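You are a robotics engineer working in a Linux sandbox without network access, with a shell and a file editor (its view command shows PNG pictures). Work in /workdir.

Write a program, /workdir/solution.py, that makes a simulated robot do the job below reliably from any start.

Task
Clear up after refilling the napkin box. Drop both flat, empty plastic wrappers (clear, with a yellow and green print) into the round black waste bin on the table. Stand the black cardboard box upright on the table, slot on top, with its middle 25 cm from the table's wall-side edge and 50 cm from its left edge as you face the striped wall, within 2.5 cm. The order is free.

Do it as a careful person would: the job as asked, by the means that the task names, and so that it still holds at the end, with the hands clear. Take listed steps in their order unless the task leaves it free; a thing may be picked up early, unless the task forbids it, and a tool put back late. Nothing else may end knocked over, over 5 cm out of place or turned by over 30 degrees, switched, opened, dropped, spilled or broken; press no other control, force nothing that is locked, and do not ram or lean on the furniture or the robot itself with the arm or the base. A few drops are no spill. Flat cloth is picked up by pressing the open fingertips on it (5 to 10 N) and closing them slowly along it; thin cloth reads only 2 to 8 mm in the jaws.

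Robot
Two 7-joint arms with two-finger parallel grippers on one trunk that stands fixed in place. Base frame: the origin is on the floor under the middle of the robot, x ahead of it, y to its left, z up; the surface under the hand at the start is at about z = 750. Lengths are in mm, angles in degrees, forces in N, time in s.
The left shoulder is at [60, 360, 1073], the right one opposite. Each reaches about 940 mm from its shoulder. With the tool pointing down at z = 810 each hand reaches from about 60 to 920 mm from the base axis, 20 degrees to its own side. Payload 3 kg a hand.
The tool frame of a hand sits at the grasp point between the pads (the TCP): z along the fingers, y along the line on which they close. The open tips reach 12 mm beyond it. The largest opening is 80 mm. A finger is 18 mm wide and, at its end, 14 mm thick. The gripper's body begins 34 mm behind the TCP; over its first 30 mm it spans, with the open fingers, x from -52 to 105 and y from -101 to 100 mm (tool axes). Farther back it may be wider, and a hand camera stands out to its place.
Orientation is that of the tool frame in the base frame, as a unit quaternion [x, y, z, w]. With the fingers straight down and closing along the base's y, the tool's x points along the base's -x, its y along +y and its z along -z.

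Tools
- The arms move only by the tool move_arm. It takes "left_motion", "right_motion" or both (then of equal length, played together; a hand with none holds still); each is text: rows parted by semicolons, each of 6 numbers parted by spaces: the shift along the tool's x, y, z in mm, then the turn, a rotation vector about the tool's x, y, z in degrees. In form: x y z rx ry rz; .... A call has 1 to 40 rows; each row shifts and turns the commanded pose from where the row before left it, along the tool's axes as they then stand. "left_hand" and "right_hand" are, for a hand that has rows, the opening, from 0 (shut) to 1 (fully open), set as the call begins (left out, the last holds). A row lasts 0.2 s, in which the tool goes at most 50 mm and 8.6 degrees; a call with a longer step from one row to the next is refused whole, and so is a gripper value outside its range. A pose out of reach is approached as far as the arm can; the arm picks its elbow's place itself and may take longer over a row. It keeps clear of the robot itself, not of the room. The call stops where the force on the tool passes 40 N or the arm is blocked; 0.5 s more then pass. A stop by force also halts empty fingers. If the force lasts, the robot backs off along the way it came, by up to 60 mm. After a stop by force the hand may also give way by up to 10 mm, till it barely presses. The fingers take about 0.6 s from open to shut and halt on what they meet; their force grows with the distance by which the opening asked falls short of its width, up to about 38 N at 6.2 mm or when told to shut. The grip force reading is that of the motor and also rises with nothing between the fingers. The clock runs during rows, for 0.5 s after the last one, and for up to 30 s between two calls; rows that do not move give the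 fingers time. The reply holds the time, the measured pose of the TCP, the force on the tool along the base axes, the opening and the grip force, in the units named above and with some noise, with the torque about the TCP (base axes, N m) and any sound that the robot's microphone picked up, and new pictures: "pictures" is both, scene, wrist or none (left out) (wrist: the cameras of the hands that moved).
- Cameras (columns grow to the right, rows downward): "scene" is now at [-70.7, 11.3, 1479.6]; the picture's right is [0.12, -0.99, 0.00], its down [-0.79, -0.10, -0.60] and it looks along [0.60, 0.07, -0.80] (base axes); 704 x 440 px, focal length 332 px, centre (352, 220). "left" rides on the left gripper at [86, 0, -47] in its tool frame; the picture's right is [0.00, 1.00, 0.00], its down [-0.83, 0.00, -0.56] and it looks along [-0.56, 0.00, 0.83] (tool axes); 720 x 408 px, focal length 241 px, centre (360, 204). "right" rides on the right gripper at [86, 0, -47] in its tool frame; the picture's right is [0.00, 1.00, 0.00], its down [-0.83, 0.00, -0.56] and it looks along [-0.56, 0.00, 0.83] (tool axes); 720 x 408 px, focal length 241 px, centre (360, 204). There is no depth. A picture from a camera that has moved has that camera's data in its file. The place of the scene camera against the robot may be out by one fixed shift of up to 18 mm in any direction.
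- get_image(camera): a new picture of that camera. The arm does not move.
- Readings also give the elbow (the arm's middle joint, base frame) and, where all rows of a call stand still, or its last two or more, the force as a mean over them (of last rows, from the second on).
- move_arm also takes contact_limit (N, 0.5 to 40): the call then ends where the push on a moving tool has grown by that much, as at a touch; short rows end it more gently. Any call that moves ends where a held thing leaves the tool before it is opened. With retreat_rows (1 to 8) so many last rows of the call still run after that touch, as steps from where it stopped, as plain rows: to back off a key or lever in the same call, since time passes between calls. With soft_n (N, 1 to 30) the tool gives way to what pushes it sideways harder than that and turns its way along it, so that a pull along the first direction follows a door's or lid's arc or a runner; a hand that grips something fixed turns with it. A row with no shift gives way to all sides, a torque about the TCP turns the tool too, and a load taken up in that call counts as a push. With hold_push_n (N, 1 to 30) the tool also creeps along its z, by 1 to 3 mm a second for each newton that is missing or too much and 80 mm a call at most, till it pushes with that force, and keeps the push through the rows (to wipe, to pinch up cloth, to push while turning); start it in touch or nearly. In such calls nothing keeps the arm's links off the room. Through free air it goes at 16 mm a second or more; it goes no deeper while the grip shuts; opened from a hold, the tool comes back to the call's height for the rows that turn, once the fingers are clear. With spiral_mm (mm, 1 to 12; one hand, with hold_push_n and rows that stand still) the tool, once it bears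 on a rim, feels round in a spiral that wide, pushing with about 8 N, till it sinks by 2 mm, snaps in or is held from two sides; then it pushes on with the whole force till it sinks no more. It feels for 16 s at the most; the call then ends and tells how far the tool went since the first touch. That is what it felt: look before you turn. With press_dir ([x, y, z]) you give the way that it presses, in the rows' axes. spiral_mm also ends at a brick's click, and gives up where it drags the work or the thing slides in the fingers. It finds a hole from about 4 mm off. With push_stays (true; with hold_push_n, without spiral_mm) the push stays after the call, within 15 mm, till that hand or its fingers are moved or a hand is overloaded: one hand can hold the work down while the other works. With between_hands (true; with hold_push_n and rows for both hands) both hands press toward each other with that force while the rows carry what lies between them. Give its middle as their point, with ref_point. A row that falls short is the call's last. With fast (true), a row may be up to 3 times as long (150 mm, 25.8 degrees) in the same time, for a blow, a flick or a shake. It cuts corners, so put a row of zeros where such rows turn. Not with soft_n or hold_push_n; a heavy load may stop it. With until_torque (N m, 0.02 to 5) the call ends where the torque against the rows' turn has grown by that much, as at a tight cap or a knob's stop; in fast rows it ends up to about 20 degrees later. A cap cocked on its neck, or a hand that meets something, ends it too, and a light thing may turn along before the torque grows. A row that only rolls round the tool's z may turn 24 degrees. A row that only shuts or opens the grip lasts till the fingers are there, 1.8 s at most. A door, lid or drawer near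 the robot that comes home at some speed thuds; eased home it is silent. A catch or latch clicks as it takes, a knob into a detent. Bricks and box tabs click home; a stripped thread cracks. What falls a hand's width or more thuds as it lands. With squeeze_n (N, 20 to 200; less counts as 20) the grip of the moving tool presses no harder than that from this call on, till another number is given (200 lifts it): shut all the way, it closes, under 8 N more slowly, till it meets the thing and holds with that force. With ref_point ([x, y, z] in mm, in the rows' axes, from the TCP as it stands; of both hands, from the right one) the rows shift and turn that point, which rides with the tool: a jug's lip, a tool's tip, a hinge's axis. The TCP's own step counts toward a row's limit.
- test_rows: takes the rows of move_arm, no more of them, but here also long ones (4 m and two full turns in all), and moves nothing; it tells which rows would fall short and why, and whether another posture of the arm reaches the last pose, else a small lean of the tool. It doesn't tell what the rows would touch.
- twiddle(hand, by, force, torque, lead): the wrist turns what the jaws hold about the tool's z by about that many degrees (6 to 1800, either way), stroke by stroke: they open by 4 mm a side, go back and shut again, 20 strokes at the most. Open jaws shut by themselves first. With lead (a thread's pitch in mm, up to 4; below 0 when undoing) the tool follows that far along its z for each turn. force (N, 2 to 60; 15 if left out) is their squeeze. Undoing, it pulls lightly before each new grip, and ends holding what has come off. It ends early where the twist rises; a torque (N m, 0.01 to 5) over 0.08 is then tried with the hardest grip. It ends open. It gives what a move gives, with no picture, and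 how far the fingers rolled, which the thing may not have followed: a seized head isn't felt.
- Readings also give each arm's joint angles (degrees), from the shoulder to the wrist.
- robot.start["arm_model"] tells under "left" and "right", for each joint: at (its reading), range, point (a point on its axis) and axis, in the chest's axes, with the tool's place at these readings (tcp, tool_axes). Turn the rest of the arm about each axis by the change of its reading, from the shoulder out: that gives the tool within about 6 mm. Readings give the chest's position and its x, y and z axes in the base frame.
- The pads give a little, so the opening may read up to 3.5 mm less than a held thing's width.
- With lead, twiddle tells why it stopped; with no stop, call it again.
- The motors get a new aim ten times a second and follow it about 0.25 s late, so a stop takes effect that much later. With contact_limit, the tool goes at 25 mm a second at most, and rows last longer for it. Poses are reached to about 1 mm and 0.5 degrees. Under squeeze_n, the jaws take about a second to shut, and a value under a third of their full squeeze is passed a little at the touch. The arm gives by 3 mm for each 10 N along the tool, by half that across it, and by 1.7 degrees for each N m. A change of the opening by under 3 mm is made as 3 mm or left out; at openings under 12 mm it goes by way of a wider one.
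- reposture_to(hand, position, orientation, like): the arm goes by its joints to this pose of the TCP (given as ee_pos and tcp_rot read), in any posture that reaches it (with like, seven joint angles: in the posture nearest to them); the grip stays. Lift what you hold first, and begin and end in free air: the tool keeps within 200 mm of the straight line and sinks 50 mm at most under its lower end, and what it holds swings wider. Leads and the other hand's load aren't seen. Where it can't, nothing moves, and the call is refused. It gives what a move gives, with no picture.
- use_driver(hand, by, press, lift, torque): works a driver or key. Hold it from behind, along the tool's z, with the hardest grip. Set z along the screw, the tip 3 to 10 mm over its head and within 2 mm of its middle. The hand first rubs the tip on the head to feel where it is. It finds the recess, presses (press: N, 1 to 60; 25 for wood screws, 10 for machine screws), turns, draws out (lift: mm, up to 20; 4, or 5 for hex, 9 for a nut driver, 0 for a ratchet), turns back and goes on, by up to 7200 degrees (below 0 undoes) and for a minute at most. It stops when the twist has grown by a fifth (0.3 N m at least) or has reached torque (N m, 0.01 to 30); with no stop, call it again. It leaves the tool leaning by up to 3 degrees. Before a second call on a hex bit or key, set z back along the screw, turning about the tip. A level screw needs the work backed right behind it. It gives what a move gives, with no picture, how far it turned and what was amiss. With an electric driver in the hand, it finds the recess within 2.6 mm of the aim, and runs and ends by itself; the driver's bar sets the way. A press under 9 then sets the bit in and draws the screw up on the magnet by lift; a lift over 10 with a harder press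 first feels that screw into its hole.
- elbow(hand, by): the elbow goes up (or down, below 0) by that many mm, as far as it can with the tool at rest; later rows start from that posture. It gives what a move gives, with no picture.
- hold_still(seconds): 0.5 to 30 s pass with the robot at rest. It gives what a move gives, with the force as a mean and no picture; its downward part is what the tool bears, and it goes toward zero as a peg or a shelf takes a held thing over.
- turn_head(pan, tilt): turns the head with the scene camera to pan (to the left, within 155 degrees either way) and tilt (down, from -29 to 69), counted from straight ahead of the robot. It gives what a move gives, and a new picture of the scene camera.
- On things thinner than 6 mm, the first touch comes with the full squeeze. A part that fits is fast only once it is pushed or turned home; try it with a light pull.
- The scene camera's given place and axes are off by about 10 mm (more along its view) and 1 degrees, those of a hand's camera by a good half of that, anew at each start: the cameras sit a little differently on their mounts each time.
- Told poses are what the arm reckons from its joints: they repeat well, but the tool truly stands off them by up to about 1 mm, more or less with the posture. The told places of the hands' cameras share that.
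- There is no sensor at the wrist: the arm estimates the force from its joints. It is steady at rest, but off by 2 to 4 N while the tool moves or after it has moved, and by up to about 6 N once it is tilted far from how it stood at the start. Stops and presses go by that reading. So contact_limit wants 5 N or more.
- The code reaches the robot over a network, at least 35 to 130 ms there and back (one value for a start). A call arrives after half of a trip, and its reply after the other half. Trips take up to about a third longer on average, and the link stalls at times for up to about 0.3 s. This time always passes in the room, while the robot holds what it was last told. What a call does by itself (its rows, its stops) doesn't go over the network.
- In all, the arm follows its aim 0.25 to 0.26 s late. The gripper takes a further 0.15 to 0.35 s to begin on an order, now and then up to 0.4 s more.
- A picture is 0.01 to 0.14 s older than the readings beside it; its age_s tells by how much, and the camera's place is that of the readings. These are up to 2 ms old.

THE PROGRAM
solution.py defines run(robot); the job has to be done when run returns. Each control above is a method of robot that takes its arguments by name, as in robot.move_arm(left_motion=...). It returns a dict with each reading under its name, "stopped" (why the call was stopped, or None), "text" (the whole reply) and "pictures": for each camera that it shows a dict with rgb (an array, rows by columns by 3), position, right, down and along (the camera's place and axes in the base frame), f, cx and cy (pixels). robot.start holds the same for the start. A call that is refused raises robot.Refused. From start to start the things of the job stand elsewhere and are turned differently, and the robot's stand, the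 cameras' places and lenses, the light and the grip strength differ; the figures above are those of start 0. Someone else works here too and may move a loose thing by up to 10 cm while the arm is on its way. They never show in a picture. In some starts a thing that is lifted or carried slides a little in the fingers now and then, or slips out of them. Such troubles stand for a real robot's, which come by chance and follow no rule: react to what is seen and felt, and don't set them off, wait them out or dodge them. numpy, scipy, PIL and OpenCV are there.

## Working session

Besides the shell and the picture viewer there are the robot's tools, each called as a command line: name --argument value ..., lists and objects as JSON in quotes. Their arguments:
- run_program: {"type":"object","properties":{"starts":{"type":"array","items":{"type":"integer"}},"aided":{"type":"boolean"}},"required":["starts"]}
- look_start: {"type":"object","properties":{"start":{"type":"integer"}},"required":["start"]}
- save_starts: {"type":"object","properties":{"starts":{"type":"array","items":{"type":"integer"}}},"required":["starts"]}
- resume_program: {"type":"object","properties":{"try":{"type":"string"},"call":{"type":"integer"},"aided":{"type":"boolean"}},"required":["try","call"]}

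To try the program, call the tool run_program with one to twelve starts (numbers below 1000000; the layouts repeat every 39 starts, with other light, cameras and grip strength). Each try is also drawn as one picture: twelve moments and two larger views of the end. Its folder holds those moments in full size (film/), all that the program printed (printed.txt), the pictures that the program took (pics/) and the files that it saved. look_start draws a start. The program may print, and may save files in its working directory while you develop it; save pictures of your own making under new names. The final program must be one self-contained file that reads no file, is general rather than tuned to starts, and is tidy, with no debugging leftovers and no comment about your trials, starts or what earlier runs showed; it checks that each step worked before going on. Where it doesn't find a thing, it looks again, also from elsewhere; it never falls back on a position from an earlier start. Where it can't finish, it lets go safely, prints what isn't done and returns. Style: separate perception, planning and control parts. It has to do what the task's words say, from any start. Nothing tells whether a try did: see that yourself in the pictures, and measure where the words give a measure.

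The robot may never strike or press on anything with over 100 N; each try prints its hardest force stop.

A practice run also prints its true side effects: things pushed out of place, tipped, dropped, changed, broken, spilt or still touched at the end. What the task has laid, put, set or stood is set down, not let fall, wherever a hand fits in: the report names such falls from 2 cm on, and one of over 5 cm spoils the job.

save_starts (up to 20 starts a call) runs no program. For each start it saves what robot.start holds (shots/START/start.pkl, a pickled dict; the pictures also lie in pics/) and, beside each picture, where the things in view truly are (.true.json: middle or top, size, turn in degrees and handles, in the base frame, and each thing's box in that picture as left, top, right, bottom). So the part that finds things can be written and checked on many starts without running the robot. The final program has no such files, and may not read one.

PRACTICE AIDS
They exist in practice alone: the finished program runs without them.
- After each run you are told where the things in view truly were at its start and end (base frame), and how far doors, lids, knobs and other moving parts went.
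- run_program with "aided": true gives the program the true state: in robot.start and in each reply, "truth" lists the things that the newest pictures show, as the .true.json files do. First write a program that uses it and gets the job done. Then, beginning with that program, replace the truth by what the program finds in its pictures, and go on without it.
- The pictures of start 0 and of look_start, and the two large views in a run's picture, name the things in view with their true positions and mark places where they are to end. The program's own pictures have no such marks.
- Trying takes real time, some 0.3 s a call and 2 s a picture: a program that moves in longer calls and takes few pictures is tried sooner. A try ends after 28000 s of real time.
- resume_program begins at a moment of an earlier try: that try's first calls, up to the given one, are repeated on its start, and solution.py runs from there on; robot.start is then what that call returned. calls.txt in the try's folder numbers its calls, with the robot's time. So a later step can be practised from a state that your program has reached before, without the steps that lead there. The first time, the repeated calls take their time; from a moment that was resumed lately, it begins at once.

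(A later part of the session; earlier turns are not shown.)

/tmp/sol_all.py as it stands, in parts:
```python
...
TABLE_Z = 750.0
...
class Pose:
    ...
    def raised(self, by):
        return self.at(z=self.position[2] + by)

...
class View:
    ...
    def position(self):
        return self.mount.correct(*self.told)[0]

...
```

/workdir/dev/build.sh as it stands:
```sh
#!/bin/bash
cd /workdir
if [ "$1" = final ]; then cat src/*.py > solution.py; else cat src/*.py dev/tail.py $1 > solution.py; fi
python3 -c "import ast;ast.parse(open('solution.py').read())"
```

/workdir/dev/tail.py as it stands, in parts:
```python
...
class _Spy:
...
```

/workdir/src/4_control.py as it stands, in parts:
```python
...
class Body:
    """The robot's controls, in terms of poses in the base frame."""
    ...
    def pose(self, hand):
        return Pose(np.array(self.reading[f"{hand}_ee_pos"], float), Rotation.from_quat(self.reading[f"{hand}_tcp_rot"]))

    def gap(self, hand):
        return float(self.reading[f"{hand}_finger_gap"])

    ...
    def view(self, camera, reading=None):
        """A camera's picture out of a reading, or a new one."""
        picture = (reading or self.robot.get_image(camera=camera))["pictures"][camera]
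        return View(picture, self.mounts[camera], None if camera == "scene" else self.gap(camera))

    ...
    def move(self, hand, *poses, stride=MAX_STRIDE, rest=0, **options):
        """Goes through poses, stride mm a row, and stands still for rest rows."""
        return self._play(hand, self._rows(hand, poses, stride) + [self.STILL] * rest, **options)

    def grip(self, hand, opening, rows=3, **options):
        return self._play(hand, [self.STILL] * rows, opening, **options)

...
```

View /workdir/runs/024_start103/film.png

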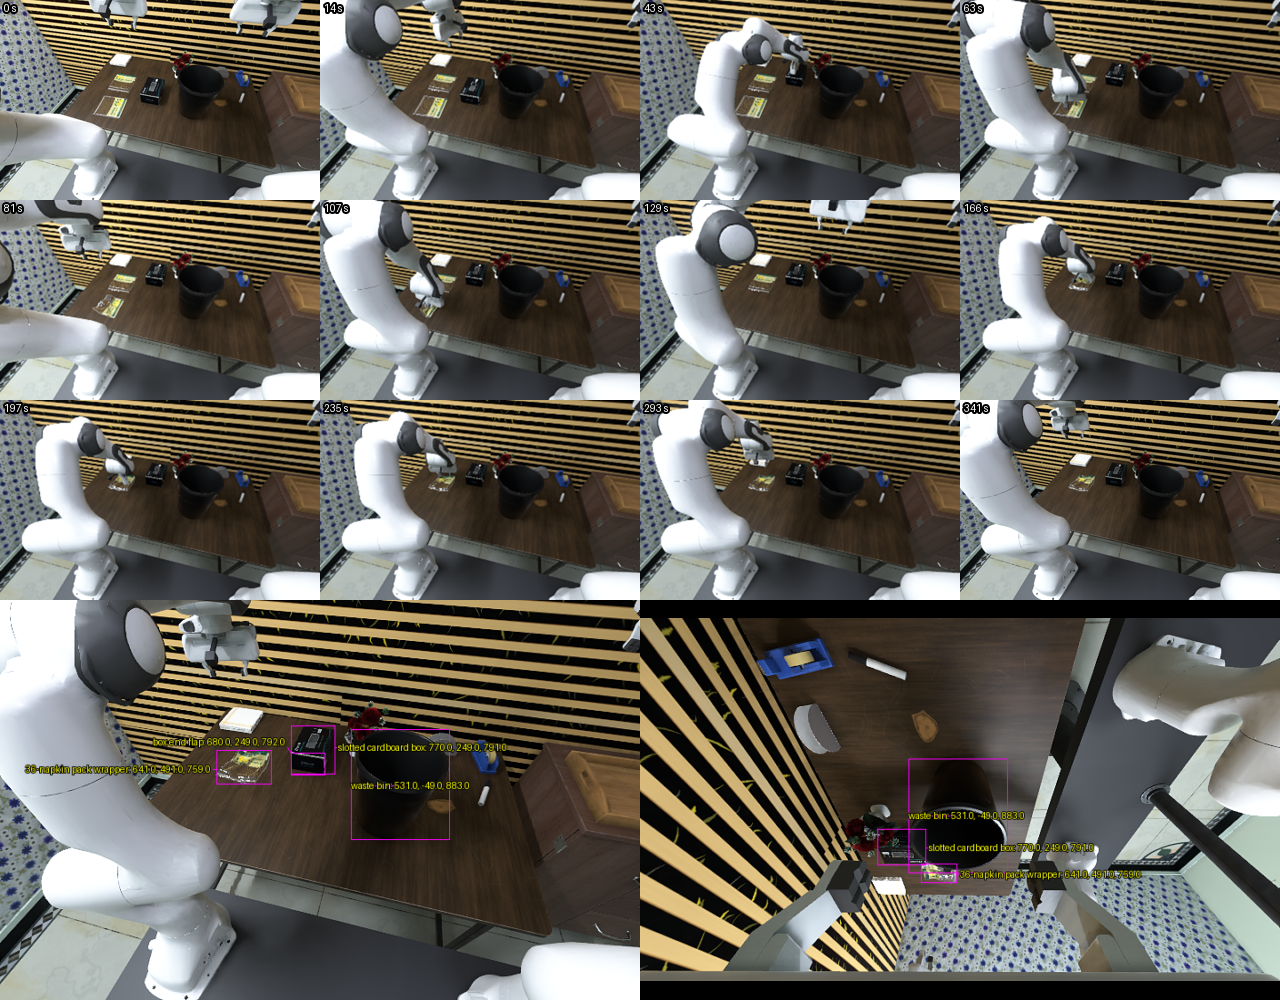

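```bash
cd /workdir && sed -n 175,270p runs/024_start103/log.txt | cut -c1-210; echo; grep -n -A12 "> pinch" runs/024_start102/log.txt | cut -c1-200 | head -30
```

```text
> pinch
  122 t233.4 left [688.6, 487.3, 812.5] F [1.6, -0.3, 0.0] gap 56.0 q46 [105.9, -5.5, 37.3] {}  
  123 t234.6 left [691.1, 488.5, 802.8] F [0.7, 0.7, -0.7] gap 56.0 q46 [105.5, -5.6, 35.5] {}  
  124 t236.0 left [696.1, 488.2, 800.4] F [0.0, -0.3, 0.5] gap 56.0 q46 [104.6, -5.3, 34.7] {} stopped in row 2 (left hand): the arm was blocked; the commanded pose is now the measured one 
! pinch the left hand did not get to its place (stopped in row 2 (left hand): the arm was blocked; the commanded pose is now the measured one)
! bin_wrapper the left hand did not get to its place (stopped in row 2 (left hand): the arm was blocked; the commanded pose is now the measured one)
  125 t237.6 left [689.6, 484.9, 800.1] F [0.7, 0.1, -0.6] gap 56.0 q46 [105.6, -3.9, 35.9] {} stopped in row 6 (left hand): the arm was blocked; the commanded pose is now the measured one 
> survey
  126 t238.9 left [683.4, 481.7, 803.4] F [0.0, 0.7, 0.8] gap 80.0 q46 [106.0, -2.2, 37.7] {'left_hand': 1.0} stopped in row 4 (left hand): the arm was blocked; the commanded pose is now the measured one 
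! survey the left hand did not get to its place (stopped in row 4 (left hand): the arm was blocked; the commanded pose is now the measured one)
  127 t242.2 left [683.0, 481.3, 1121.4] F [0.2, 0.0, 0.1] gap 80.0 q46 [91.5, 0.4, 75.1] {}  
> survey
  128 t245.6 left [500.0, 30.3, 1268.8] F [1.4, 0.2, 0.1] gap 80.0 q46 [65.0, 3.0, 117.9] {'left_hand': 1.0}  
  129 get_image {'camera': 'left'}
  130 t248.6 left [601.1, 399.6, 1229.9] F [0.5, -0.4, -0.2] gap 80.0 q46 [74.0, -3.2, 113.9] {'left_hand': 1.0}  
  131 get_image {'camera': 'left'}
  132 get_image {'camera': 'right'}
< survey cpu 0.5 goal [771.5 249.9] yaw 0.32 box (([771.1, 249.2]), -0.4) bin [528. -56.] off [-4.  6.] fl [824.7  62.2] wr [(([647. , 487.8]), 12460)]
> bin_wrapper
> hover_over_wrapper
  133 t252.2 left [688.4, 487.9, 911.8] F [-0.5, 0.5, -0.9] gap 56.0 q46 [106.1, -3.9, 47.4] {'left_hand': 0.7}  
  134 get_image {'camera': 'left'}
< hover_over_wrapper cpu 0.3 Wrapper(xy=array([647. , 487.8]), print_xy=array([688.9, 488.3]), area=np.float64(12460.0))
> pinch
  135 t253.8 left [688.8, 488.5, 811.7] F [0.0, 0.6, -1.5] gap 56.0 q46 [105.7, -6.6, 37.3] {}  
  136 t254.9 left [693.5, 491.5, 803.6] F [-0.1, -0.2, -0.5] gap 56.0 q46 [104.9, -7.2, 35.4] {}  
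  137 t256.3 left [694.7, 488.1, 796.8] F [0.7, 0.6, -0.4] gap 56.0 q46 [104.5, -6.6, 34.8] {} stopped in row 2 (left hand): the arm was blocked; the commanded pose is now the measured one 
! pinch the left hand did not get to its place (stopped in row 2 (left hand): the arm was blocked; the commanded pose is now the measured one)
! bin_wrapper the left hand did not get to its place (stopped in row 2 (left hand): the arm was blocked; the commanded pose is now the measured one)
  138 t257.9 left [681.2, 481.2, 797.0] F [1.8, 0.6, -0.3] gap 56.0 q46 [105.9, -4.4, 37.9] {} stopped in row 6 (left hand): the arm was blocked; the commanded pose is now the measured one 
> survey
  139 t259.2 left [676.5, 475.0, 808.2] F [0.1, -1.0, -0.6] gap 80.0 q46 [106.6, -2.8, 39.6] {'left_hand': 1.0} stopped in row 4 (left hand): the arm was blocked; the commanded pose is now the measured one 
! survey the left hand did not get to its place (stopped in row 4 (left hand): the arm was blocked; the commanded pose is now the measured one)
  140 t262.6 left [676.2, 479.9, 1115.6] F [-0.1, -0.1, -0.2] gap 80.0 q46 [91.9, 0.1, 76.6] {}  
> survey
  141 t265.9 left [499.8, 30.7, 1271.8] F [0.4, 0.1, 0.1] gap 80.0 q46 [64.6, 3.2, 118.2] {'left_hand': 1.0}  
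  142 get_image {'camera': 'left'}
  143 t269.0 left [601.6, 399.7, 1230.6] F [0.3, 0.9, -0.9] gap 80.0 q46 [73.3, -4.5, 114.4] {'left_hand': 1.0}  
  144 get_image {'camera': 'left'}
  145 get_image {'camera': 'right'}
< survey cpu 0.5 goal [771.5 249.9] yaw 0.32 box (([770.9, 249.4]), -0.4) bin [526. -56.] off [-6.  6.] fl [823.4  61.5] wr [(([647. , 487.4]), 11700)]
> bin_wrapper
> hover_over_wrapper
  146 t272.6 left [690.8, 491.1, 912.8] F [1.4, 0.7, -0.3] gap 56.0 q46 [105.7, -4.7, 47.1] {'left_hand': 0.7}  
  147 get_image {'camera': 'left'}
< hover_over_wrapper cpu 0.2 Wrapper(xy=array([647. , 487.4]), print_xy=array([688.8, 491.7]), area=np.float64(11700.0))
> pinch
  148 t274.1 left [688.3, 491.4, 812.1] F [1.3, 1.1, -0.9] gap 56.0 q46 [105.9, -7.8, 37.2] {}  
  149 t275.2 left [693.9, 493.0, 802.9] F [0.0, 0.2, 0.4] gap 56.0 q46 [104.5, -8.2, 35.9] {}  
  150 t276.7 left [694.5, 492.5, 796.3] F [0.6, 0.2, 0.0] gap 56.0 q46 [104.4, -7.8, 34.9] {} stopped in row 2 (left hand): the arm was blocked; the commanded pose is now the measured one 
! pinch the left hand did not get to its place (stopped in row 2 (left hand): the arm was blocked; the commanded pose is now the measured one)
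! bin_wrapper the left hand did not get to its place (stopped in row 2 (left hand): the arm was blocked; the commanded pose is now the measured one)
  151 t278.3 left [683.5, 486.2, 796.3] F [0.5, -0.9, -0.8] gap 56.0 q46 [105.5, -5.5, 37.6] {} stopped in row 6 (left hand): the arm was blocked; the commanded pose is now the measured one 
> survey
  152 t279.6 left [675.4, 482.5, 803.2] F [0.3, 0.3, 1.2] gap 80.0 q46 [106.5, -3.2, 38.9] {'left_hand': 1.0} stopped in row 4 (left hand): the arm was blocked; the commanded pose is now the measured one 
! survey the left hand did not get to its place (stopped in row 4 (left hand): the arm was blocked; the commanded pose is now the measured one)
  153 t282.9 left [678.2, 482.2, 1118.7] F [1.0, -0.3, -1.0] gap 80.0 q46 [91.4, 0.5, 76.5] {}  
> survey
  154 t286.3 left [502.0, 30.0, 1269.6] F [1.0, 1.3, 0.7] gap 80.0 q46 [63.7, 2.1, 118.6] {'left_hand': 1.0}  
  155 get_image {'camera': 'left'}
  156 t289.3 left [599.3, 399.6, 1230.0] F [1.2, -0.1, -1.0] gap 80.0 q46 [74.1, -4.9, 114.2] {'left_hand': 1.0}  
  157 get_image {'camera': 'left'}
  158 get_image {'camera': 'right'}
< survey cpu 0.4 goal [771.5 249.9] yaw 0.32 box (([770.9, 249.5]), -0.4) bin [528. -56.] off [-4.  6.] fl [824.3  62.4] wr [(([647.2, 487.8]), 12016)]
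> bin_wrapper
> hover_over_wrapper
  159 t292.9 left [690.5, 491.3, 911.7] F [0.9, 0.2, -1.3] gap 56.0 q46 [105.3, -5.9, 47.9] {'left_hand': 0.7}  
  160 get_image {'camera': 'left'}
< hover_over_wrapper cpu 0.3 Wrapper(xy=array([647.2, 487.8]), print_xy=array([689. , 492.2]), area=np.float64(12016.0))
> pinch
  161 t294.3 left [689.1, 492.1, 811.8] F [1.1, -0.7, -0.4] gap 56.0 q46 [105.6, -7.7, 37.2] {}  
  162 t295.3 left [693.9, 494.8, 803.5] F [1.8, 0.9, -0.3] gap 56.0 q46 [104.9, -8.7, 35.3] {}  
  163 t296.7 left [693.8, 492.8, 795.5] F [0.5, 0.3, -0.6] gap 56.0 q46 [104.1, -8.0, 35.6] {} stopped in row 2 (left hand): the arm was blocked; the commanded pose is now the measured one 
! pinch the left hand did not get to its place (stopped in row 2 (left hand): the arm was blocked; the commanded pose is now the measured one)
! bin_wrapper the left hand did not get to its place (stopped in row 2 (left hand): the arm was blocked; the commanded pose is now the measured one)
  164 t298.3 left [678.7, 484.5, 796.6] F [1.1, -0.3, 0.0] gap 56.0 q46 [105.5, -5.2, 39.1] {} stopped in row 6 (left hand): the arm was blocked; the commanded pose is now the measured one 
> survey
  165 t299.6 left [666.3, 478.3, 798.3] F [0.3, 0.5, -1.9] gap 80.0 q46 [105.9, -3.5, 43.3] {'left_hand': 1.0} stopped in row 4 (left hand): the arm was blocked; the commanded pose is now the measured one 
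! survey the left hand did not get to its place (stopped in row 4 (left hand): the arm was blocked; the commanded pose is now the measured one)
  166 t303.0 left [663.7, 479.0, 1127.5] F [0.3, -0.5, -0.5] gap 80.0 q46 [90.3, 0.4, 81.6] {}  
> survey
  167 t306.3 left [500.1, 30.3, 1269.9] F [1.4, 1.4, -0.9] gap 80.0 q46 [64.5, 2.3, 118.3] {'left_hand': 1.0}  
  168 get_image {'camera': 'left'}
  169 t309.4 left [599.7, 399.9, 1229.2] F [0.8, 0.5, -0.1] gap 80.0 q46 [74.3, -4.6, 113.9] {'left_hand': 1.0}  
  170 get_image {'camera': 'left'}
  171 get_image {'camera': 'right'}
< survey cpu 0.5 goal [771.5 249.9] yaw 0.32 box (([770.9, 249.2]), -0.4) bin [528. -56.] off [-4.  6.] fl [824.9  62. ] wr [(([647. , 487.2]), 12532)]
> bin_wrapper
> hover_over_wrapper
  172 t313.1 left [689.6, 487.7, 911.8] F [-0.5, 0.2, 0.6] gap 56.0 q46 [105.8, -5.9, 47.6] {'left_hand': 0.7}  
  173 get_image {'camera': 'left'}
< hover_over_wrapper cpu 0.3 Wrapper(xy=array([647. , 487.2]), print_xy=array([689. , 488.5]), area=np.float64(12532.0))
> pinch
  174 t314.6 left [689.2, 488.6, 812.3] F [0.9, 0.4, -0.6] gap 56.0 q46 [105.6, -7.7, 37.5] {}  
  175 t315.8 left [696.2, 488.7, 803.7] F [0.4, 0.1, -0.6] gap 56.0 q46 [104.6, -9.7, 35.4] {}  
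  176 t317.2 left [692.1, 488.9, 793.5] F [0.3, -0.3, -0.5] gap 56.0 q46 [104.5, -9.2, 35.5] {} stopped in row 2 (left hand): the arm was blocked; the commanded pose is now the measured one 

44:> pinch
45-  31 t62.4 left [366.4, 428.6, 812.5] F [2.0, -0.5, 0.9] gap 56.1 q46 [154.6, 2.4, 42.7] {}  
46-  32 t63.6 left [366.1, 428.7, 786.8] F [1.6, -0.4, 1.0] gap 56.1 q46 [154.4, 4.3, 37.6] {}  
47-  33 t66.8 left [366.8, 428.8, 765.9] F [0.7, 0.3, 1.9] gap 56.1 q46 [153.5, 6.0, 34.3] {'contact_limit': 5.0} stopped in row 13 (left hand): the force on the tool changed by as much as was asked; 
48-  34 t68.0 left [366.9, 428.9, 765.9] F [0.8, 0.2, 2.7] gap 56.1 q46 [153.4, 6.0, 34.3] {'hold_push_n': 5.0}  
49-  35 t71.3 left [367.3, 428.3, 766.3] F [0.6, 0.1, 1.6] gap 21.1 q46 [153.2, 6.1, 34.8] {'squeeze_n': 20.0, 'hold_push_n': 5.0, 'left_hand': 0.0} stopped in row 8 (left hand): the held thing left t
50-! pinch the fingers did not get hold of a wrapper
51-! bin_wrapper the fingers did not get hold of a wrapper
52-  36 t74.1 left [367.1, 428.6, 766.3] F [0.7, 0.1, 1.4] gap 55.8 q46 [153.2, 6.0, 34.8] {'squeeze_n': 200.0, 'left_hand': 0.7}  
53-  37 t75.5 left [367.3, 428.8, 772.9] F [1.6, 1.0, 1.0] gap 55.8 q46 [153.5, 5.5, 35.8] {'contact_limit': 18.0}  
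54-  38 t76.9 left [367.0, 428.8, 782.7] F [0.5, -0.3, -0.3] gap 55.8 q46 [153.9, 4.7, 37.4] {'contact_limit': 18.0}  
55-  39 t78.5 left [367.1, 428.8, 806.3] F [0.8, -0.1, 0.5] gap 55.8 q46 [154.7, 2.9, 41.2] {'contact_limit': 18.0}  
56-  40 t81.9 left [366.8, 428.8, 1125.9] F [0.8, -0.6, 1.2] gap 55.8 q46 [135.5, -2.7, 96.0] {}  
--
69:> pinch
70-  48 t94.2 left [365.7, 399.2, 812.5] F [2.0, -0.7, 2.2] gap 55.8 q46 [151.8, -16.6, 49.8] {}  
71-  49 t95.4 left [365.8, 400.5, 787.1] F [1.2, -0.5, 0.9] gap 55.8 q46 [151.1, -17.8, 45.8] {}  
72-  50 t98.7 left [366.3, 400.5, 766.2] F [1.7, -0.6, 2.6] gap 55.8 q46 [150.1, -18.8, 42.8] {'contact_limit': 5.0} stopped in row 13 (left hand): the force on the tool changed by as much as was aske
73-  51 t99.9 left [366.4, 400.4, 766.1] F [1.4, -0.3, 5.1] gap 55.8 q46 [150.1, -18.8, 42.8] {'hold_push_n': 4.0}  
74-  52 t104.3 left [366.5, 400.0, 766.3] F [0.8, -0.5, 4.8] gap 1.9 q46 [150.2, -19.1, 42.6] {'squeeze_n': 20.0, 'hold_push_n': 4.0, 'left_hand': 0.0}  
75-  53 t105.8 left [366.3, 399.9, 771.5] F [1.1, 0.5, 0.8] gap 1.9 q46 [150.5, -18.9, 43.4] {'contact_limit': 18.0}  
76-  54 t107.2 left [366.0, 399.7, 782.0] F [1.9, -0.3, 0.9] gap 1.9 q46 [151.0, -18.4, 44.8] {'contact_limit': 18.0}  
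77-  55 t108.8 left [366.2, 399.9, 805.5] F [0.6, 0.9, 0.7] gap 1.9 q46 [151.9, -17.3, 48.3] {'contact_limit': 18.0}  
78-< pinch cpu 0.1 
79-  56 t111.3 left [364.5, 400.4, 1125.3] F [1.5, -0.2, 1.8] gap 1.9 q46 [134.7, -11.5, 100.4] {}  
80-> watch_bin
81-  57 get_image {'camera': 'right'}
--
114:> pinch
115-  77 t145.5 left [614.9, 441.9, 812.2] F [-0.5, -1.3, 1.6] gap 55.8 q46 [124.5, -2.4, 28.4] {}  
```

```bash
cd /workdir && cat dev/pinches.sh; for r in runs/024_start104 runs/024_start105; do echo $r; grep -A10 "> pinch" $r/log.txt | cut -c1-170; done; cat exp/e6.py exp/e7.py
```

```text
F='s/.left_hand./h/; s/.hold_push_n./p/; s/.squeeze_n./sq/; s/.contact_limit./cl/; s/array//g; s/np.float64//g; s/(left hand): the//; s/force on the tool passed its limit//; s/(the readings.*//; s/q46 [^{]*//; s/force on the tool changed.*/touch/; s/; the commanded.*//; s/ left \[/ [/'
awk '/^> pinch/{p=1;n=0} p{n++; if(n>3)print} /^(< pinch|> survey)/{p=0}' runs/$1/log.txt | sed "$F" | grep -v -e TRUTH -e '^> ' -e '! bin_w' | cut -c1-140
runs/024_start104
> pinch
  31 t58.2 left [363.0, 374.5, 812.4] F [0.8, -1.4, 1.2] gap 55.9 q46 [151.0, 0.8, 51.2] {}  
  32 t59.3 left [362.7, 374.4, 787.4] F [-1.1, 0.0, 2.1] gap 55.9 q46 [150.5, 1.3, 47.1] {}  
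  33 t62.5 left [361.9, 374.5, 766.4] F [0.3, -0.6, 2.7] gap 55.9 q46 [149.9, 1.7, 43.8] {'contact_limit': 5.0} stopped in row 13 (left hand): the force on the tool chang
  34 t63.6 left [362.0, 374.5, 766.3] F [0.0, -0.7, 5.4] gap 55.9 q46 [149.8, 1.7, 43.8] {'hold_push_n': 5.0}  
  35 t67.6 left [361.9, 374.7, 766.3] F [-0.1, -0.4, 4.9] gap 1.9 q46 [149.9, 1.9, 43.8] {'squeeze_n': 20.0, 'hold_push_n': 5.0, 'left_hand': 0.0}  
  36 t69.0 left [362.1, 374.8, 771.3] F [-0.4, -1.1, 2.1] gap 1.9 q46 [150.1, 1.8, 44.5] {'contact_limit': 18.0}  
  37 t70.3 left [361.9, 374.9, 781.1] F [-0.4, -1.1, 2.0] gap 1.9 q46 [150.6, 1.6, 45.9] {'contact_limit': 18.0}  
  38 t71.9 left [361.9, 374.6, 805.3] F [-0.7, -0.1, 1.3] gap 1.9 q46 [151.3, 1.1, 49.7] {'contact_limit': 18.0}  
< pinch cpu 0.0 
  39 t74.2 left [361.1, 374.9, 1124.9] F [0.2, -1.8, 1.6] gap 1.9 q46 [133.3, -0.7, 102.7] {}  
--
> pinch
  60 t107.7 left [592.0, 388.6, 812.7] F [-0.4, -0.3, 1.0] gap 55.8 q46 [130.4, 0.5, 25.7] {}  
  61 t108.8 left [591.4, 388.8, 787.8] F [0.6, -0.6, 2.0] gap 55.8 q46 [129.6, 1.0, 23.4] {}  
  62 t112.2 left [591.4, 388.6, 763.6] F [0.1, -1.0, 2.0] gap 55.8 q46 [128.5, 1.0, 20.8] {'contact_limit': 5.0} stopped in row 14 (left hand): the force on the tool chan
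  63 t113.4 left [591.8, 388.7, 763.4] F [-0.9, -1.4, 5.5] gap 55.8 q46 [128.5, 0.9, 20.7] {'hold_push_n': 5.0}  
  64 t117.3 left [591.3, 388.5, 763.4] F [0.1, -0.8, 5.9] gap 1.9 q46 [128.5, 0.9, 20.8] {'squeeze_n': 20.0, 'hold_push_n': 5.0, 'left_hand': 0.0}  
  65 t118.7 left [591.2, 388.6, 767.8] F [0.4, -1.0, 0.6] gap 1.9 q46 [128.7, 0.9, 21.3] {'contact_limit': 18.0}  
  66 t120.1 left [592.0, 388.7, 777.9] F [0.1, -0.4, 1.0] gap 1.9 q46 [129.0, 0.9, 22.5] {'contact_limit': 18.0}  
  67 t121.6 left [591.4, 388.7, 801.8] F [-0.2, -0.6, -0.1] gap 1.9 q46 [130.0, 0.8, 25.1] {'contact_limit': 18.0}  
< pinch cpu 0.1 
  68 t124.0 left [589.9, 388.8, 1125.7] F [1.5, 0.7, 0.0] gap 1.9 q46 [115.9, 0.1, 69.2] {}  
runs/024_start105
> pinch
  31 t63.9 left [368.6, 479.4, 812.5] F [1.4, 0.8, 0.7] gap 56.1 q46 [151.7, 2.6, 43.4] {}  
  32 t65.1 left [369.6, 479.8, 787.3] F [1.3, -1.1, 0.4] gap 56.1 q46 [151.0, 3.9, 39.4] {}  
  33 t68.2 left [369.8, 479.5, 766.3] F [1.9, 0.3, 1.5] gap 56.1 q46 [150.1, 5.7, 36.5] {'contact_limit': 5.0} stopped in row 13 (left hand): the force on the tool change
  34 t69.5 left [369.5, 479.5, 766.0] F [1.8, 0.6, 3.5] gap 56.1 q46 [150.2, 5.6, 36.3] {'hold_push_n': 5.0}  
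  35 t73.9 left [369.7, 479.6, 766.0] F [1.1, 0.1, 4.9] gap 1.9 q46 [150.3, 5.8, 35.9] {'squeeze_n': 20.0, 'hold_push_n': 5.0, 'left_hand': 0.0}  
  36 t75.3 left [369.3, 479.4, 771.0] F [2.0, 0.5, 0.5] gap 1.9 q46 [150.6, 5.5, 36.7] {'contact_limit': 18.0}  
  37 t76.8 left [369.4, 479.4, 781.6] F [0.7, 0.8, 0.0] gap 1.9 q46 [151.0, 4.8, 38.2] {'contact_limit': 18.0}  
  38 t78.3 left [369.7, 479.8, 805.1] F [1.8, -0.5, -0.7] gap 1.9 q46 [151.7, 3.3, 41.9] {'contact_limit': 18.0}  
< pinch cpu 0.0 
  39 t80.8 left [368.9, 480.9, 1125.4] F [1.7, 0.5, -0.3] gap 1.9 q46 [133.1, -2.6, 95.2] {}  
--
> pinch
  60 t116.1 left [591.1, 494.5, 812.4] F [0.1, 0.3, 0.8] gap 55.8 q46 [127.3, 0.8, 27.0] {}  
  61 t117.3 left [589.3, 495.2, 787.8] F [0.7, -1.3, 0.4] gap 55.8 q46 [126.9, 1.6, 24.2] {}  
  62 t120.8 left [589.9, 495.6, 763.7] F [-0.2, -0.3, 0.2] gap 55.8 q46 [125.4, 1.6, 22.5] {'contact_limit': 5.0} stopped in row 14 (left hand): the force on the tool cha
  63 t122.0 left [590.3, 495.8, 763.5] F [0.0, -0.4, 4.1] gap 55.8 q46 [125.4, 1.6, 22.3] {'hold_push_n': 5.0}  
  64 t126.4 left [590.9, 495.7, 763.1] F [0.2, 0.2, 5.0] gap 1.9 q46 [125.5, 1.4, 22.0] {'squeeze_n': 20.0, 'hold_push_n': 5.0, 'left_hand': 0.0}  
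  65 t127.9 left [589.7, 495.6, 765.8] F [0.0, -0.2, -1.5] gap 1.9 q46 [125.7, 1.4, 22.5] {'contact_limit': 18.0}  
  66 t129.3 left [589.8, 495.8, 776.1] F [0.7, 0.0, -0.8] gap 1.9 q46 [126.1, 1.3, 23.5] {'contact_limit': 18.0}  
  67 t130.9 left [589.8, 495.9, 800.2] F [0.8, 0.0, -2.1] gap 1.9 q46 [127.0, 1.2, 26.1] {'contact_limit': 18.0}  
< pinch cpu 0.1 
  68 t133.5 left [590.0, 495.8, 1125.6] F [0.8, 0.5, -1.0] gap 1.9 q46 [112.7, -0.2, 69.5] {}  

import random as _random
def run(robot):
    robot=_Spy(robot); b=Body(robot)
    T={t['name']:t for t in robot.start['truth']}
    top=np.array(T['table']['top'][:2])
    rng=_random.Random(int(abs(robot.start['left_ee_pos'][0])*1000+robot.start['pictures']['scene']['rgb'].sum()))
    names=['36-napkin pack wrapper','spare 12-napkin pack wrapper']; home=[top+[-109,370],top+[-339,359]]
    b.travel('left',Pose.down((*home[0],1100),0),opening=80)
    out=[]
    def steps(push,first=80,step=10):
        for o in np.arange(first-step,-1,-step):
            st=b.grip('left',o,rows=1,hold_push_n=push,squeeze_n=200)
            if st: notes.append(st)
            if b.gap('left')>o+8: notes.append('lag'); break
    def onego(push,sq):
        st=b.grip('left',0,rows=8,hold_push_n=push,squeeze_n=sq)
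        if st: notes.append(st); b.grip('left',0,rows=1)
    def plain():
        st=b.grip('left',0,rows=8,squeeze_n=20)
        if st: notes.append(st); b.grip('left',0,rows=1)
    VAR={'A':(80,5,lambda:steps(5)),'B':(80,5,lambda:onego(5,20)),'C':(80,3,lambda:plain()),'D':(50,5,lambda:onego(5,20))}
    order=[]
    for i in range(3):
        ks=list(VAR); rng.shuffle(ks); order+=ks
    for i,k in enumerate(order):
        w=i%2; notes=[]
        c=np.array(_truth[names[w]]['centre'][:2]) if names[w] in _truth else home[w]
        opening,push,act=VAR[k]
        p=Pose.down(at_height(c,762),bearing('left',c))
        try:
            b.reach('left',p.raised(100),p.raised(26),opening=opening,squeeze_n=200,stride=30)
            b.feel('left',p.raised(-8),stride=4)
            st=b.grip('left',opening,hold_push_n=push)
            if st: notes.append(st)
            t=_time.time(); act(); t=_time.time()-t
            st=b.move('left',b.pose('left').raised(80),stride=10)
            if st: notes.append('UP '+st)
            z=_truth.get(names[w],{}).get('centre',[0,0,0])[2]
            stuck=b.pose('left').position[2]<800
            import re
            out.append(f"{k}{w} g{b.gap('left'):.1f} z{z:.0f} {t:.0f}s "+','.join((re.findall(r'at (\d+) N',n) or [n[-60:-45] if len(n)>60 else n])[0] for n in notes)+(' STUCK' if stuck else ''))
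            if stuck: break
            b.move('left',p.raised(20),stride=20); b.grip('left',80,rows=2,squeeze_n=200); b.move('left',p.raised(100))
        except Trouble as e: out.append(f'{k}{w} {e}'[:60]); break
    print(' | '.join(out))

import random as _random
def run(robot):
    robot=_Spy(robot); b=Body(robot)
    T={t['name']:t for t in robot.start['truth']}
    top=np.array(T['table']['top'][:2])
    rng=_random.Random(int(abs(robot.start['left_ee_pos'][0])*1000+robot.start['pictures']['scene']['rgb'].sum()))
    names=['36-napkin pack wrapper','spare 12-napkin pack wrapper']; home=[top+[-109,370],top+[-339,359]]
    b.travel('left',Pose.down((*home[0],1100),0),opening=80)
    out=[]
    def steps(push,first=80,step=10):
        for o in np.arange(first-step,-1,-step):
            st=b.grip('left',o,rows=1,hold_push_n=push,squeeze_n=200)
            if st: notes.append(st)
            if b.gap('left')>o+8: notes.append('lag'); break
    def onego(push,sq):
        st=b.grip('left',0,rows=8,hold_push_n=push,squeeze_n=sq)
        if st: notes.append(st); b.grip('left',0,rows=1)
    def plain():
        st=b.grip('left',0,rows=8,squeeze_n=20)
        if st: notes.append(st); b.grip('left',0,rows=1)
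    VAR={'D':(50,5,lambda:onego(5,20)),'E':(34,5,lambda:onego(5,20))}
    order=[]
    for i in range(2):
        ks=list(VAR); rng.shuffle(ks); order+=ks
    for i,k in enumerate(order):
        w=i%2; notes=[]
        c=np.array(_truth[names[w]]['centre'][:2]) if names[w] in _truth else home[w]
        opening,push,act=VAR[k]
        p=Pose.down(at_height(c,762),bearing('left',c))
        try:
            b.reach('left',p.raised(100),p.raised(26),opening=opening,squeeze_n=200,stride=30)
            b.feel('left',p.raised(-8),stride=4)
            st=b.grip('left',opening,hold_push_n=push)
            if st: notes.append(st)
            t=_time.time(); act(); t=_time.time()-t
            st=b.move('left',b.pose('left').raised(80),stride=10)
            if st: notes.append('UP '+st)
            z=_truth.get(names[w],{}).get('centre',[0,0,0])[2]
            stuck=b.pose('left').position[2]<800
            import re
            out.append(f"{k}{w} g{b.gap('left'):.1f} z{z:.0f} {t:.0f}s "+','.join((re.findall(r'at (\d+) N',n) or [n[-60:-45] if len(n)>60 else n])[0] for n in notes)+(' STUCK' if stuck else ''))
            if stuck: break
            b.move('left',p.raised(20),stride=20); b.grip('left',80,rows=2,squeeze_n=200); b.move('left',p.raised(100))
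        except Trouble as e: out.append(f'{k}{w} {e}'[:60]); break
    print(' | '.join(out))
```

```bash
cd /workdir && ls runs/024_start103/pics | grep -v json | tr '\n' ' '; ls runs/024_start103/film; cat dev/sheet.py
```

```text
000_left.png 000_right.png 000_scene.png 001_scene.png 005_left.png 007_left.png 010_left.png 012_left.png 013_right.png 017_left.png 019_left.png 023_left.png 032_left.png 034_left.png 035_right.png 038_left.png 055_left.png 058_left.png 059_right.png 061_left.png 064_left.png 077_right.png 079_right.png 081_right.png 088_left.png 090_left.png 091_right.png 094_right.png 096_right.png 100_left.png 120_left.png 123_left.png 124_right.png 126_left.png 144_left.png 146_left.png 147_right.png 149_left.png 158_left.png 161_left.png 162_right.png 164_left.png 173_left.png 175_left.png 176_right.png 178_left.png 187_left.png 189_left.png 190_right.png 193_left.png 201_left.png 204_left.png 205_right.png 207_left.png 213_left.png 216_left.png 217_right.png 219_left.png 00_0s.png
01_14s.png
02_43s.png
03_63s.png
04_81s.png
05_107s.png
06_129s.png
07_166s.png
08_197s.png
09_235s.png
10_293s.png
11_341s.png
import sys, cv2, numpy as np
def sheet(files, out, cols=2, scale=1.0, labels=None):
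    ims=[]
    for i,f in enumerate(files):
        im=cv2.imread(f) if isinstance(f,str) else f.copy()
        if scale!=1: im=cv2.resize(im,None,fx=scale,fy=scale,interpolation=cv2.INTER_AREA if scale<1 else cv2.INTER_CUBIC)
        lab=labels[i] if labels else (f if isinstance(f,str) else '')
        cv2.putText(im,str(lab)[-40:],(5,15),0,0.5,(0,255,255),1)
        ims.append(im)
    h=max(i.shape[0] for i in ims); w=max(i.shape[1] for i in ims)
    rows=(len(ims)+cols-1)//cols
    S=np.zeros((rows*h,cols*w,3),np.uint8)
    for i,im in enumerate(ims):
        r,c=divmod(i,cols); S[r*h:r*h+im.shape[0],c*w:c*w+im.shape[1]]=im
    cv2.imwrite(out,S)
if __name__=='__main__':
    sheet(sys.argv[4:],sys.argv[1],int(sys.argv[2]),float(sys.argv[3]))
```

```bash
cd /workdir && P=runs/024_start103/pics; python3 dev/sheet.py view/a.png 2 1.0 $P/038_left.png $P/061_left.png $P/100_left.png $P/126_left.png $P/149_left.png $P/164_left.png
```

```text
(no output)
```

View /workdir/view/a.png

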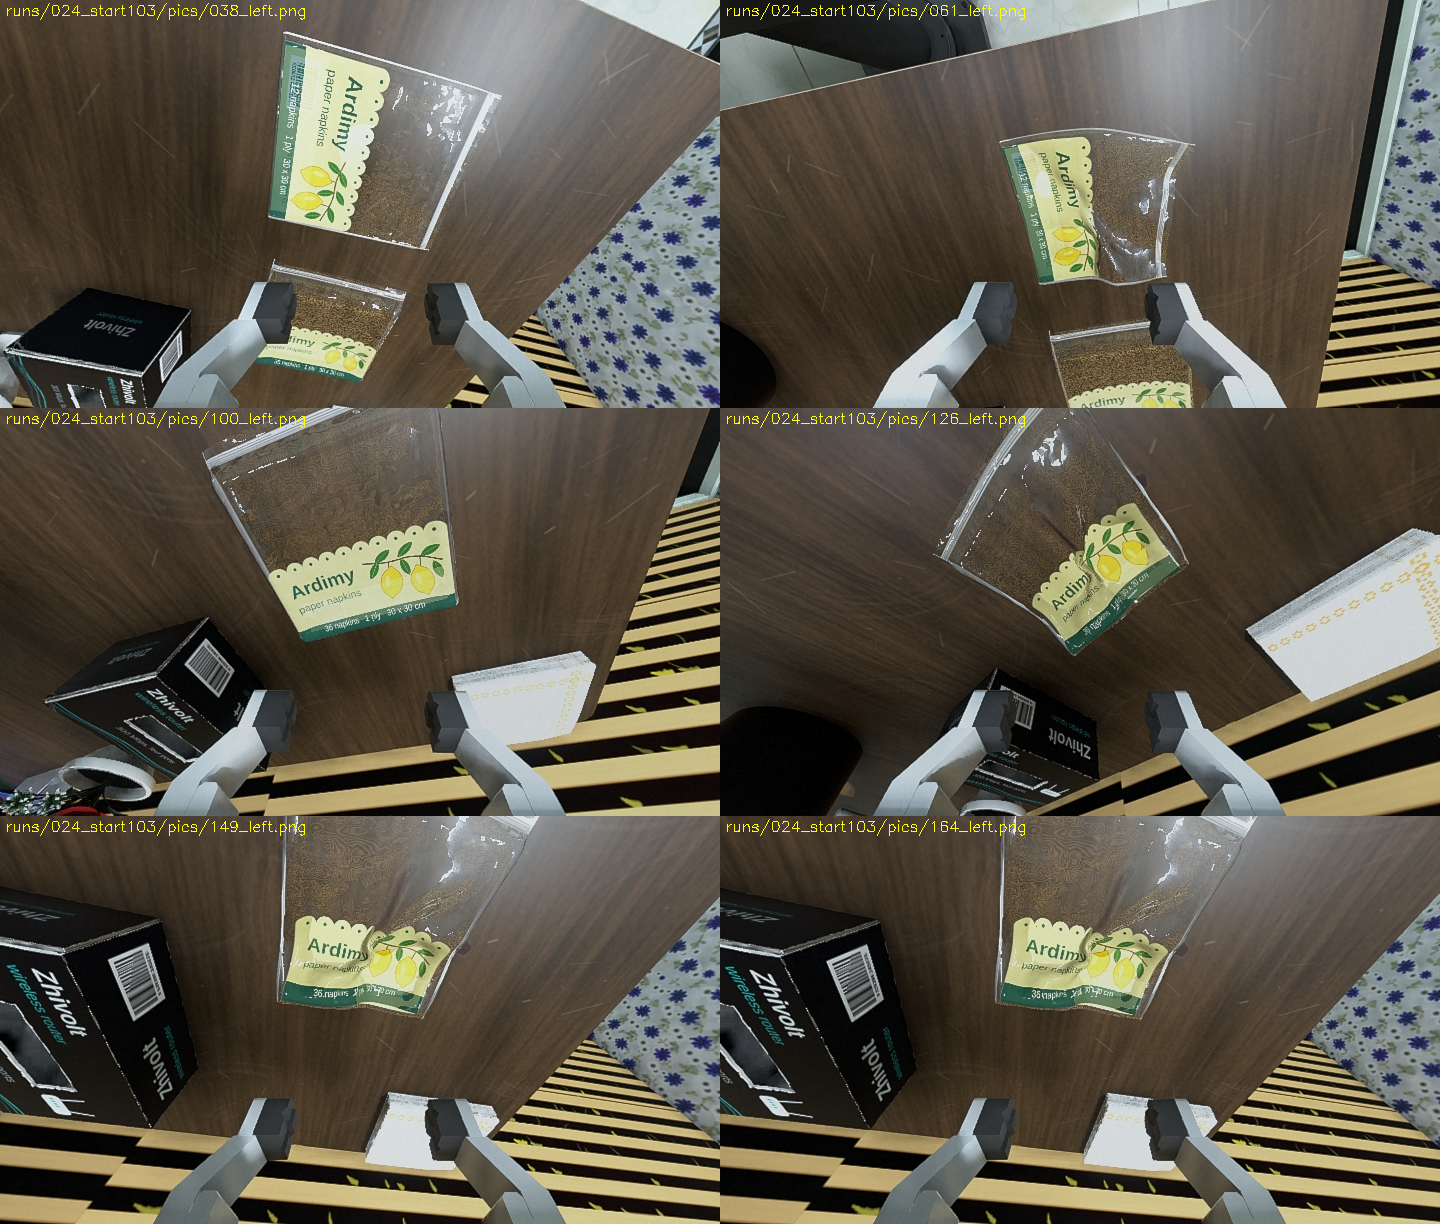

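```bash
cd /workdir && for d in runs/015* runs/016* runs/018* runs/019* runs/020* runs/021* runs/022* runs/023* runs/009*; do echo "$d: $(head -c 400 $d/printed.txt | tr '\n' '#')"; done; head -50 runs/024_start103/calls.txt | cut -c1-150
```

```text
runs/015_start39: D0 g2.2 z829 31s  | B1 g2.2 z831 11s 40 | A0 g1.9 z835 95s  | C1 g2.2 z841 50s  | B0 g1.9 z845 28s  | A1 g2.2 z847 130s  | C0 g1.9 z849 19s 40 | D1 g1.9 z847 22s  | D0 g2.2 z844 26s  | A1 g2.2 z851 48s 40,40,40,40 | B0 g2.2 z848 20s 40 | C1 g2.2 z850 29s #
runs/015_start40: D0 g1.8 z828 19s  | A1 g2.0 z827 147s  | B0 g1.9 z837 29s  | C1 g1.9 z841 37s  | B0 g1.9 z841 31s  | D1 g1.9 z839 26s  | C0 g2.0 z845 25s  | A1 g2.1 z848 105s  | D0 g2.1 z843 21s  | B1 g2.0 z853 41s  | A0 g2.2 z845 72s 40,40 | C1 g2.0 z850 27s 40#
runs/015_start42: D0 g1.7 z822 21s  | A1 g2.2 z829 94s  | B0 g2.0 z837 28s  | C1 g2.0 z765 47s 60 STUCK#
runs/015_start43: C0 g1.8 z833 45s  | B1 g1.6 z819 37s  | D0 g1.8 z833 26s  | A1 g1.8 z832 110s  | A0 g2.1 z839 84s  | B1 g1.8 z839 41s  | D0 g2.1 z841 29s  | C1 g2.1 z846 30s  | B0 g1.8 z846 12s 40 | D1 g2.1 z843 25s  | C0 g2.1 z848 38s  | A1 g2.3 z847 46s 40,40,40,40#
runs/016_start78: E0 g1.6 z821 23s  | D1 g0.0 z753 56s 40,ng left the too, arm was blocke STUCK#
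runs/016_start79: E0 g1.7 z815 23s  | D1 g1.9 z833 53s  | E0 g1.7 z809 22s  | D1 g1.9 z832 26s #
runs/016_start80: D0 g1.8 z829 25s  | E1 g0.0 z755 30s 40,40 | E0 g1.9 z831 18s  | D1 g1.8 z825 31s 40#
runs/016_start81: D0 g1.6 z821 29s  | E1 g1.6 z823 24s  | E0 g1.6 z813 21s  | D1 g1.9 z835 28s #
runs/016_start82: E0 g1.8 z827 22s  | D1 g0.0 z753 36s 40 | E0 g1.8 z827 21s  | D1 g1.8 z828 38s 40#
runs/016_start83: E0 g1.7 z817 25s  | D1 g1.7 z819 40s 40,40 | D0 g1.7 z827 28s  | E1 g2.0 z828 21s #
runs/016_start84: E0 g1.8 z820 19s  | D1 g1.8 z831 36s 40 | E0 g1.8 z820 20s  | D1 g1.8 z832 25s #
runs/016_start85: D0 g1.8 z831 27s  | E1 g1.6 z824 30s 40 | E0 g1.8 z830 15s  | D1 g1.8 z827 25s #
runs/016_start88: D0 g1.7 z824 27s  | E1 g1.7 z822 35s  | D0 g2.0 z828 25s  | E1 g1.7 z827 32s #
runs/016_start90: D0 g1.8 z828 23s  | E1 g1.4 z813 23s  | E0 g1.9 z827 20s  | D1 g1.8 z832 21s #
runs/016_start91: E0 g1.6 z821 17s  | D1 g2.0 z833 29s  | E0 g1.6 z822 18s  | D1 g2.0 z830 17s #
runs/016_start92: E0 g1.8 z827 28s  | D1 g1.8 z818 36s  | D0 g1.8 z829 27s  | E1 g1.8 z824 33s #
runs/018_start78: free after 2 calls 15 s real [340.2 432.8 813.1] 0.0#Trouble (wrapper near [400. 400.]): the fingers did not get hold of a wrapper#Trouble (wrapper near [400. 400.]): the fingers did not get hold of a wrapper#Trouble (wrapper near [400. 400.]): the fingers did not get hold of a wrapper#Trouble (wrapper near [400. 400.]): the fingers did not get hold of a wrapper#Trouble (wrapper near [400. 400.]):
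runs/019_start42: free after 133 calls 1054 s real [308.5 457.2 821.2] 2.0#Trouble (wrapper near [300. 500.]): a wrapper could not be approached#Trouble (wrapper near [300. 500.]): a wrapper could not be approached#Trouble (wrapper near [300. 500.]): a wrapper could not be approached#Trouble (wrapper near [300. 500.]): a wrapper could not be approached#Trouble (wrapper near [300. 500.]): a wrapper could not be appr
runs/020_start42: 0 [358.3 479.6 763.9] 15.1 [0.3, -0.2, 1.5] #1 [357.9 479.8 764.1] 33.6 [-0.8, 3.1, 3.4] #2 [357.8 479.8 764.2] 39.8 [-2.3, 7.9, 6.2] #3 [358.3 479.8 764. ] 55.7 [1.2, 0.3, 0.2] #4 [359.1 479.9 803.8] 55.7 [-0.5, -0.3, -1.5] #calls 5 97 s real#
runs/021_start59: free after 12 calls 310 s real [617.6 491.8 807.9] 55.9#Done.#
runs/022_start78: free after 3 calls 44 s real [351.7 429.8 810.3] 55.9#Trouble (wrapper near [400. 400.]): the fingers did not get hold of a wrapper#Trouble (wrapper near [400. 400.]): the fingers did not get hold of a wrapper#Trouble (wrapper near [400. 400.]): the fingers did not get hold of a wrapper#Trouble (wrapper near [400. 400.]): the fingers did not get hold of a wrapper#Trouble (wrapper near [300. 400.])
runs/023_start78: free after 4 calls 56 s real [364.4 429.4 806. ] 56.4#Done.#
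runs/009_start39: 
runs/009_start41: 
runs/009_start44: 
runs/009_start47: 
runs/009_start50: 
runs/009_start53: 
runs/009_start56: 
runs/009_start59: 
1 0.1 s get_image
2 4.0 s move_arm
3 6.3 s move_arm
4 6.4 s get_image
5 9.4 s move_arm
6 9.4 s get_image
7 14.4 s move_arm
8 14.5 s get_image
9 17.4 s move_arm
10 17.5 s get_image
11 20.4 s get_image
12 28.3 s move_arm
13 28.4 s get_image
14 30.5 s move_arm
15 30.6 s get_image
16 31.8 s move_arm
17 34.6 s move_arm
18 34.6 s get_image
19 36.1 s move_arm
20 39.5 s move_arm
21 42.8 s move_arm
22 44.0 s move_arm
23 45.4 s move_arm
24 49.9 s move_arm
25 50.0 s get_image
26 53.0 s move_arm
27 53.0 s get_image
28 53.1 s get_image
29 57.1 s move_arm
30 57.1 s get_image
31 58.5 s move_arm
32 59.6 s move_arm
33 63.0 s move_arm
34 64.2 s move_arm
35 68.8 s move_arm
36 70.1 s move_arm
37 73.7 s move_arm
38 75.0 s move_arm
39 76.4 s move_arm
40 77.9 s move_arm
41 81.3 s move_arm
42 84.5 s move_arm
43 84.5 s get_image
44 87.5 s move_arm
45 87.5 s get_image
46 87.6 s get_image
47 92.1 s move_arm
48 92.1 s get_image
49 95.8 s move_arm
50 95.9 s get_image
```

```bash
cd /workdir && cat > exp/e9.py <<'EOF'

def run(robot):
    robot=_Spy(robot); b=Body(robot)
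    def show(tag,st,t):
        r=b.reading
        print(tag,np.round(b.pose('left').position,1),b.gap('left'),r['left_ft_force'],(st or '')[22:60],'%.0fs'%(_time.time()-t))
    for i in range(12):
        if b.gap('left')<4: break
        t=_time.time(); st=b.grip('left',0.0,rows=10,squeeze_n=200.0); show('close',st,t)
    for i in range(25):
        here=b.pose('left')
        if here.position[2]>TABLE_Z+70: break
        t=_time.time(); st=b.move('left',here.raised(10),stride=1.5,contact_limit=18.0,rest=3); show('up',st,t)
    t=_time.time(); st=b.move('left',b.pose('left').raised(150),stride=15); show('end',st,t)
    b.view('scene'); b.view('left')
EOF
dev/build.sh exp/e9.py
```

```text
(no output)
```

resume_program --try "024_start103" --call 36

```text
start 103: the program ran to its end; ended at 88 s after 9 calls; force stops 0; side effects: spare wrapper is still touched; picture: runs/025_start103/film.png
truly, at the start (base frame, mm): spare 12-napkin pack wrapper middle [411.0, 479.0, 753.0]; waste bin middle [531.0, -49.0, 883.0], turned -15.0 degrees; 36-napkin pack wrapper middle [641.0, 490.0, 759.0]; slotted cardboard box middle [590.0, 228.0, 791.0], turned 0.0 degrees; table top [750.0, 120.0, 750.0], turned -90.0 degrees
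truly, at the end (base frame, mm): spare 12-napkin pack wrapper middle [417.0, 483.0, 949.0]; waste bin middle [531.0, -49.0, 883.0], turned -15.0 degrees; 36-napkin pack wrapper middle [641.0, 490.0, 759.0]; slotted cardboard box middle [770.0, 249.0, 791.0], turned 0.0 degrees; table top [750.0, 120.0, 750.0], turned -90.0 degrees; box end flap middle [680.0, 249.0, 792.0], turned to -0.0 degrees (shut 0.0, open 90.0)
truly, parts that move: tuck tab turns from 0 (shut) to 80 (open) degrees: 3.1 at the start, 3.1 to 3.1 on the way, 3.1 at the end; box end flap turns from 0 (shut) to 90 (open) degrees: 0 at the start, 0 to 0 on the way, -0 at the end
up [425.9 475.3 778.9] 1.9 [0.4, -0.2, 0.6]  15s
up [425.5 475.7 789.4] 1.9 [-0.8, -0.6, -0.6]  8s
up [425.5 475.8 798.9] 1.9 [0.4, 0.6, 0.5]  9s
up [425.6 475.8 809. ] 1.9 [0.0, 0.2, 0.1]  7s
up [425.2 475.7 818.9] 1.9 [1.7, 0.1, -0.7]  9s
up [425.1 475.9 828.5] 1.9 [0.2, 0.3, 1.1]  8s
end [425.1 475.9 979.4] 1.9 [-0.5, 0.2, -1.2]  10s
```

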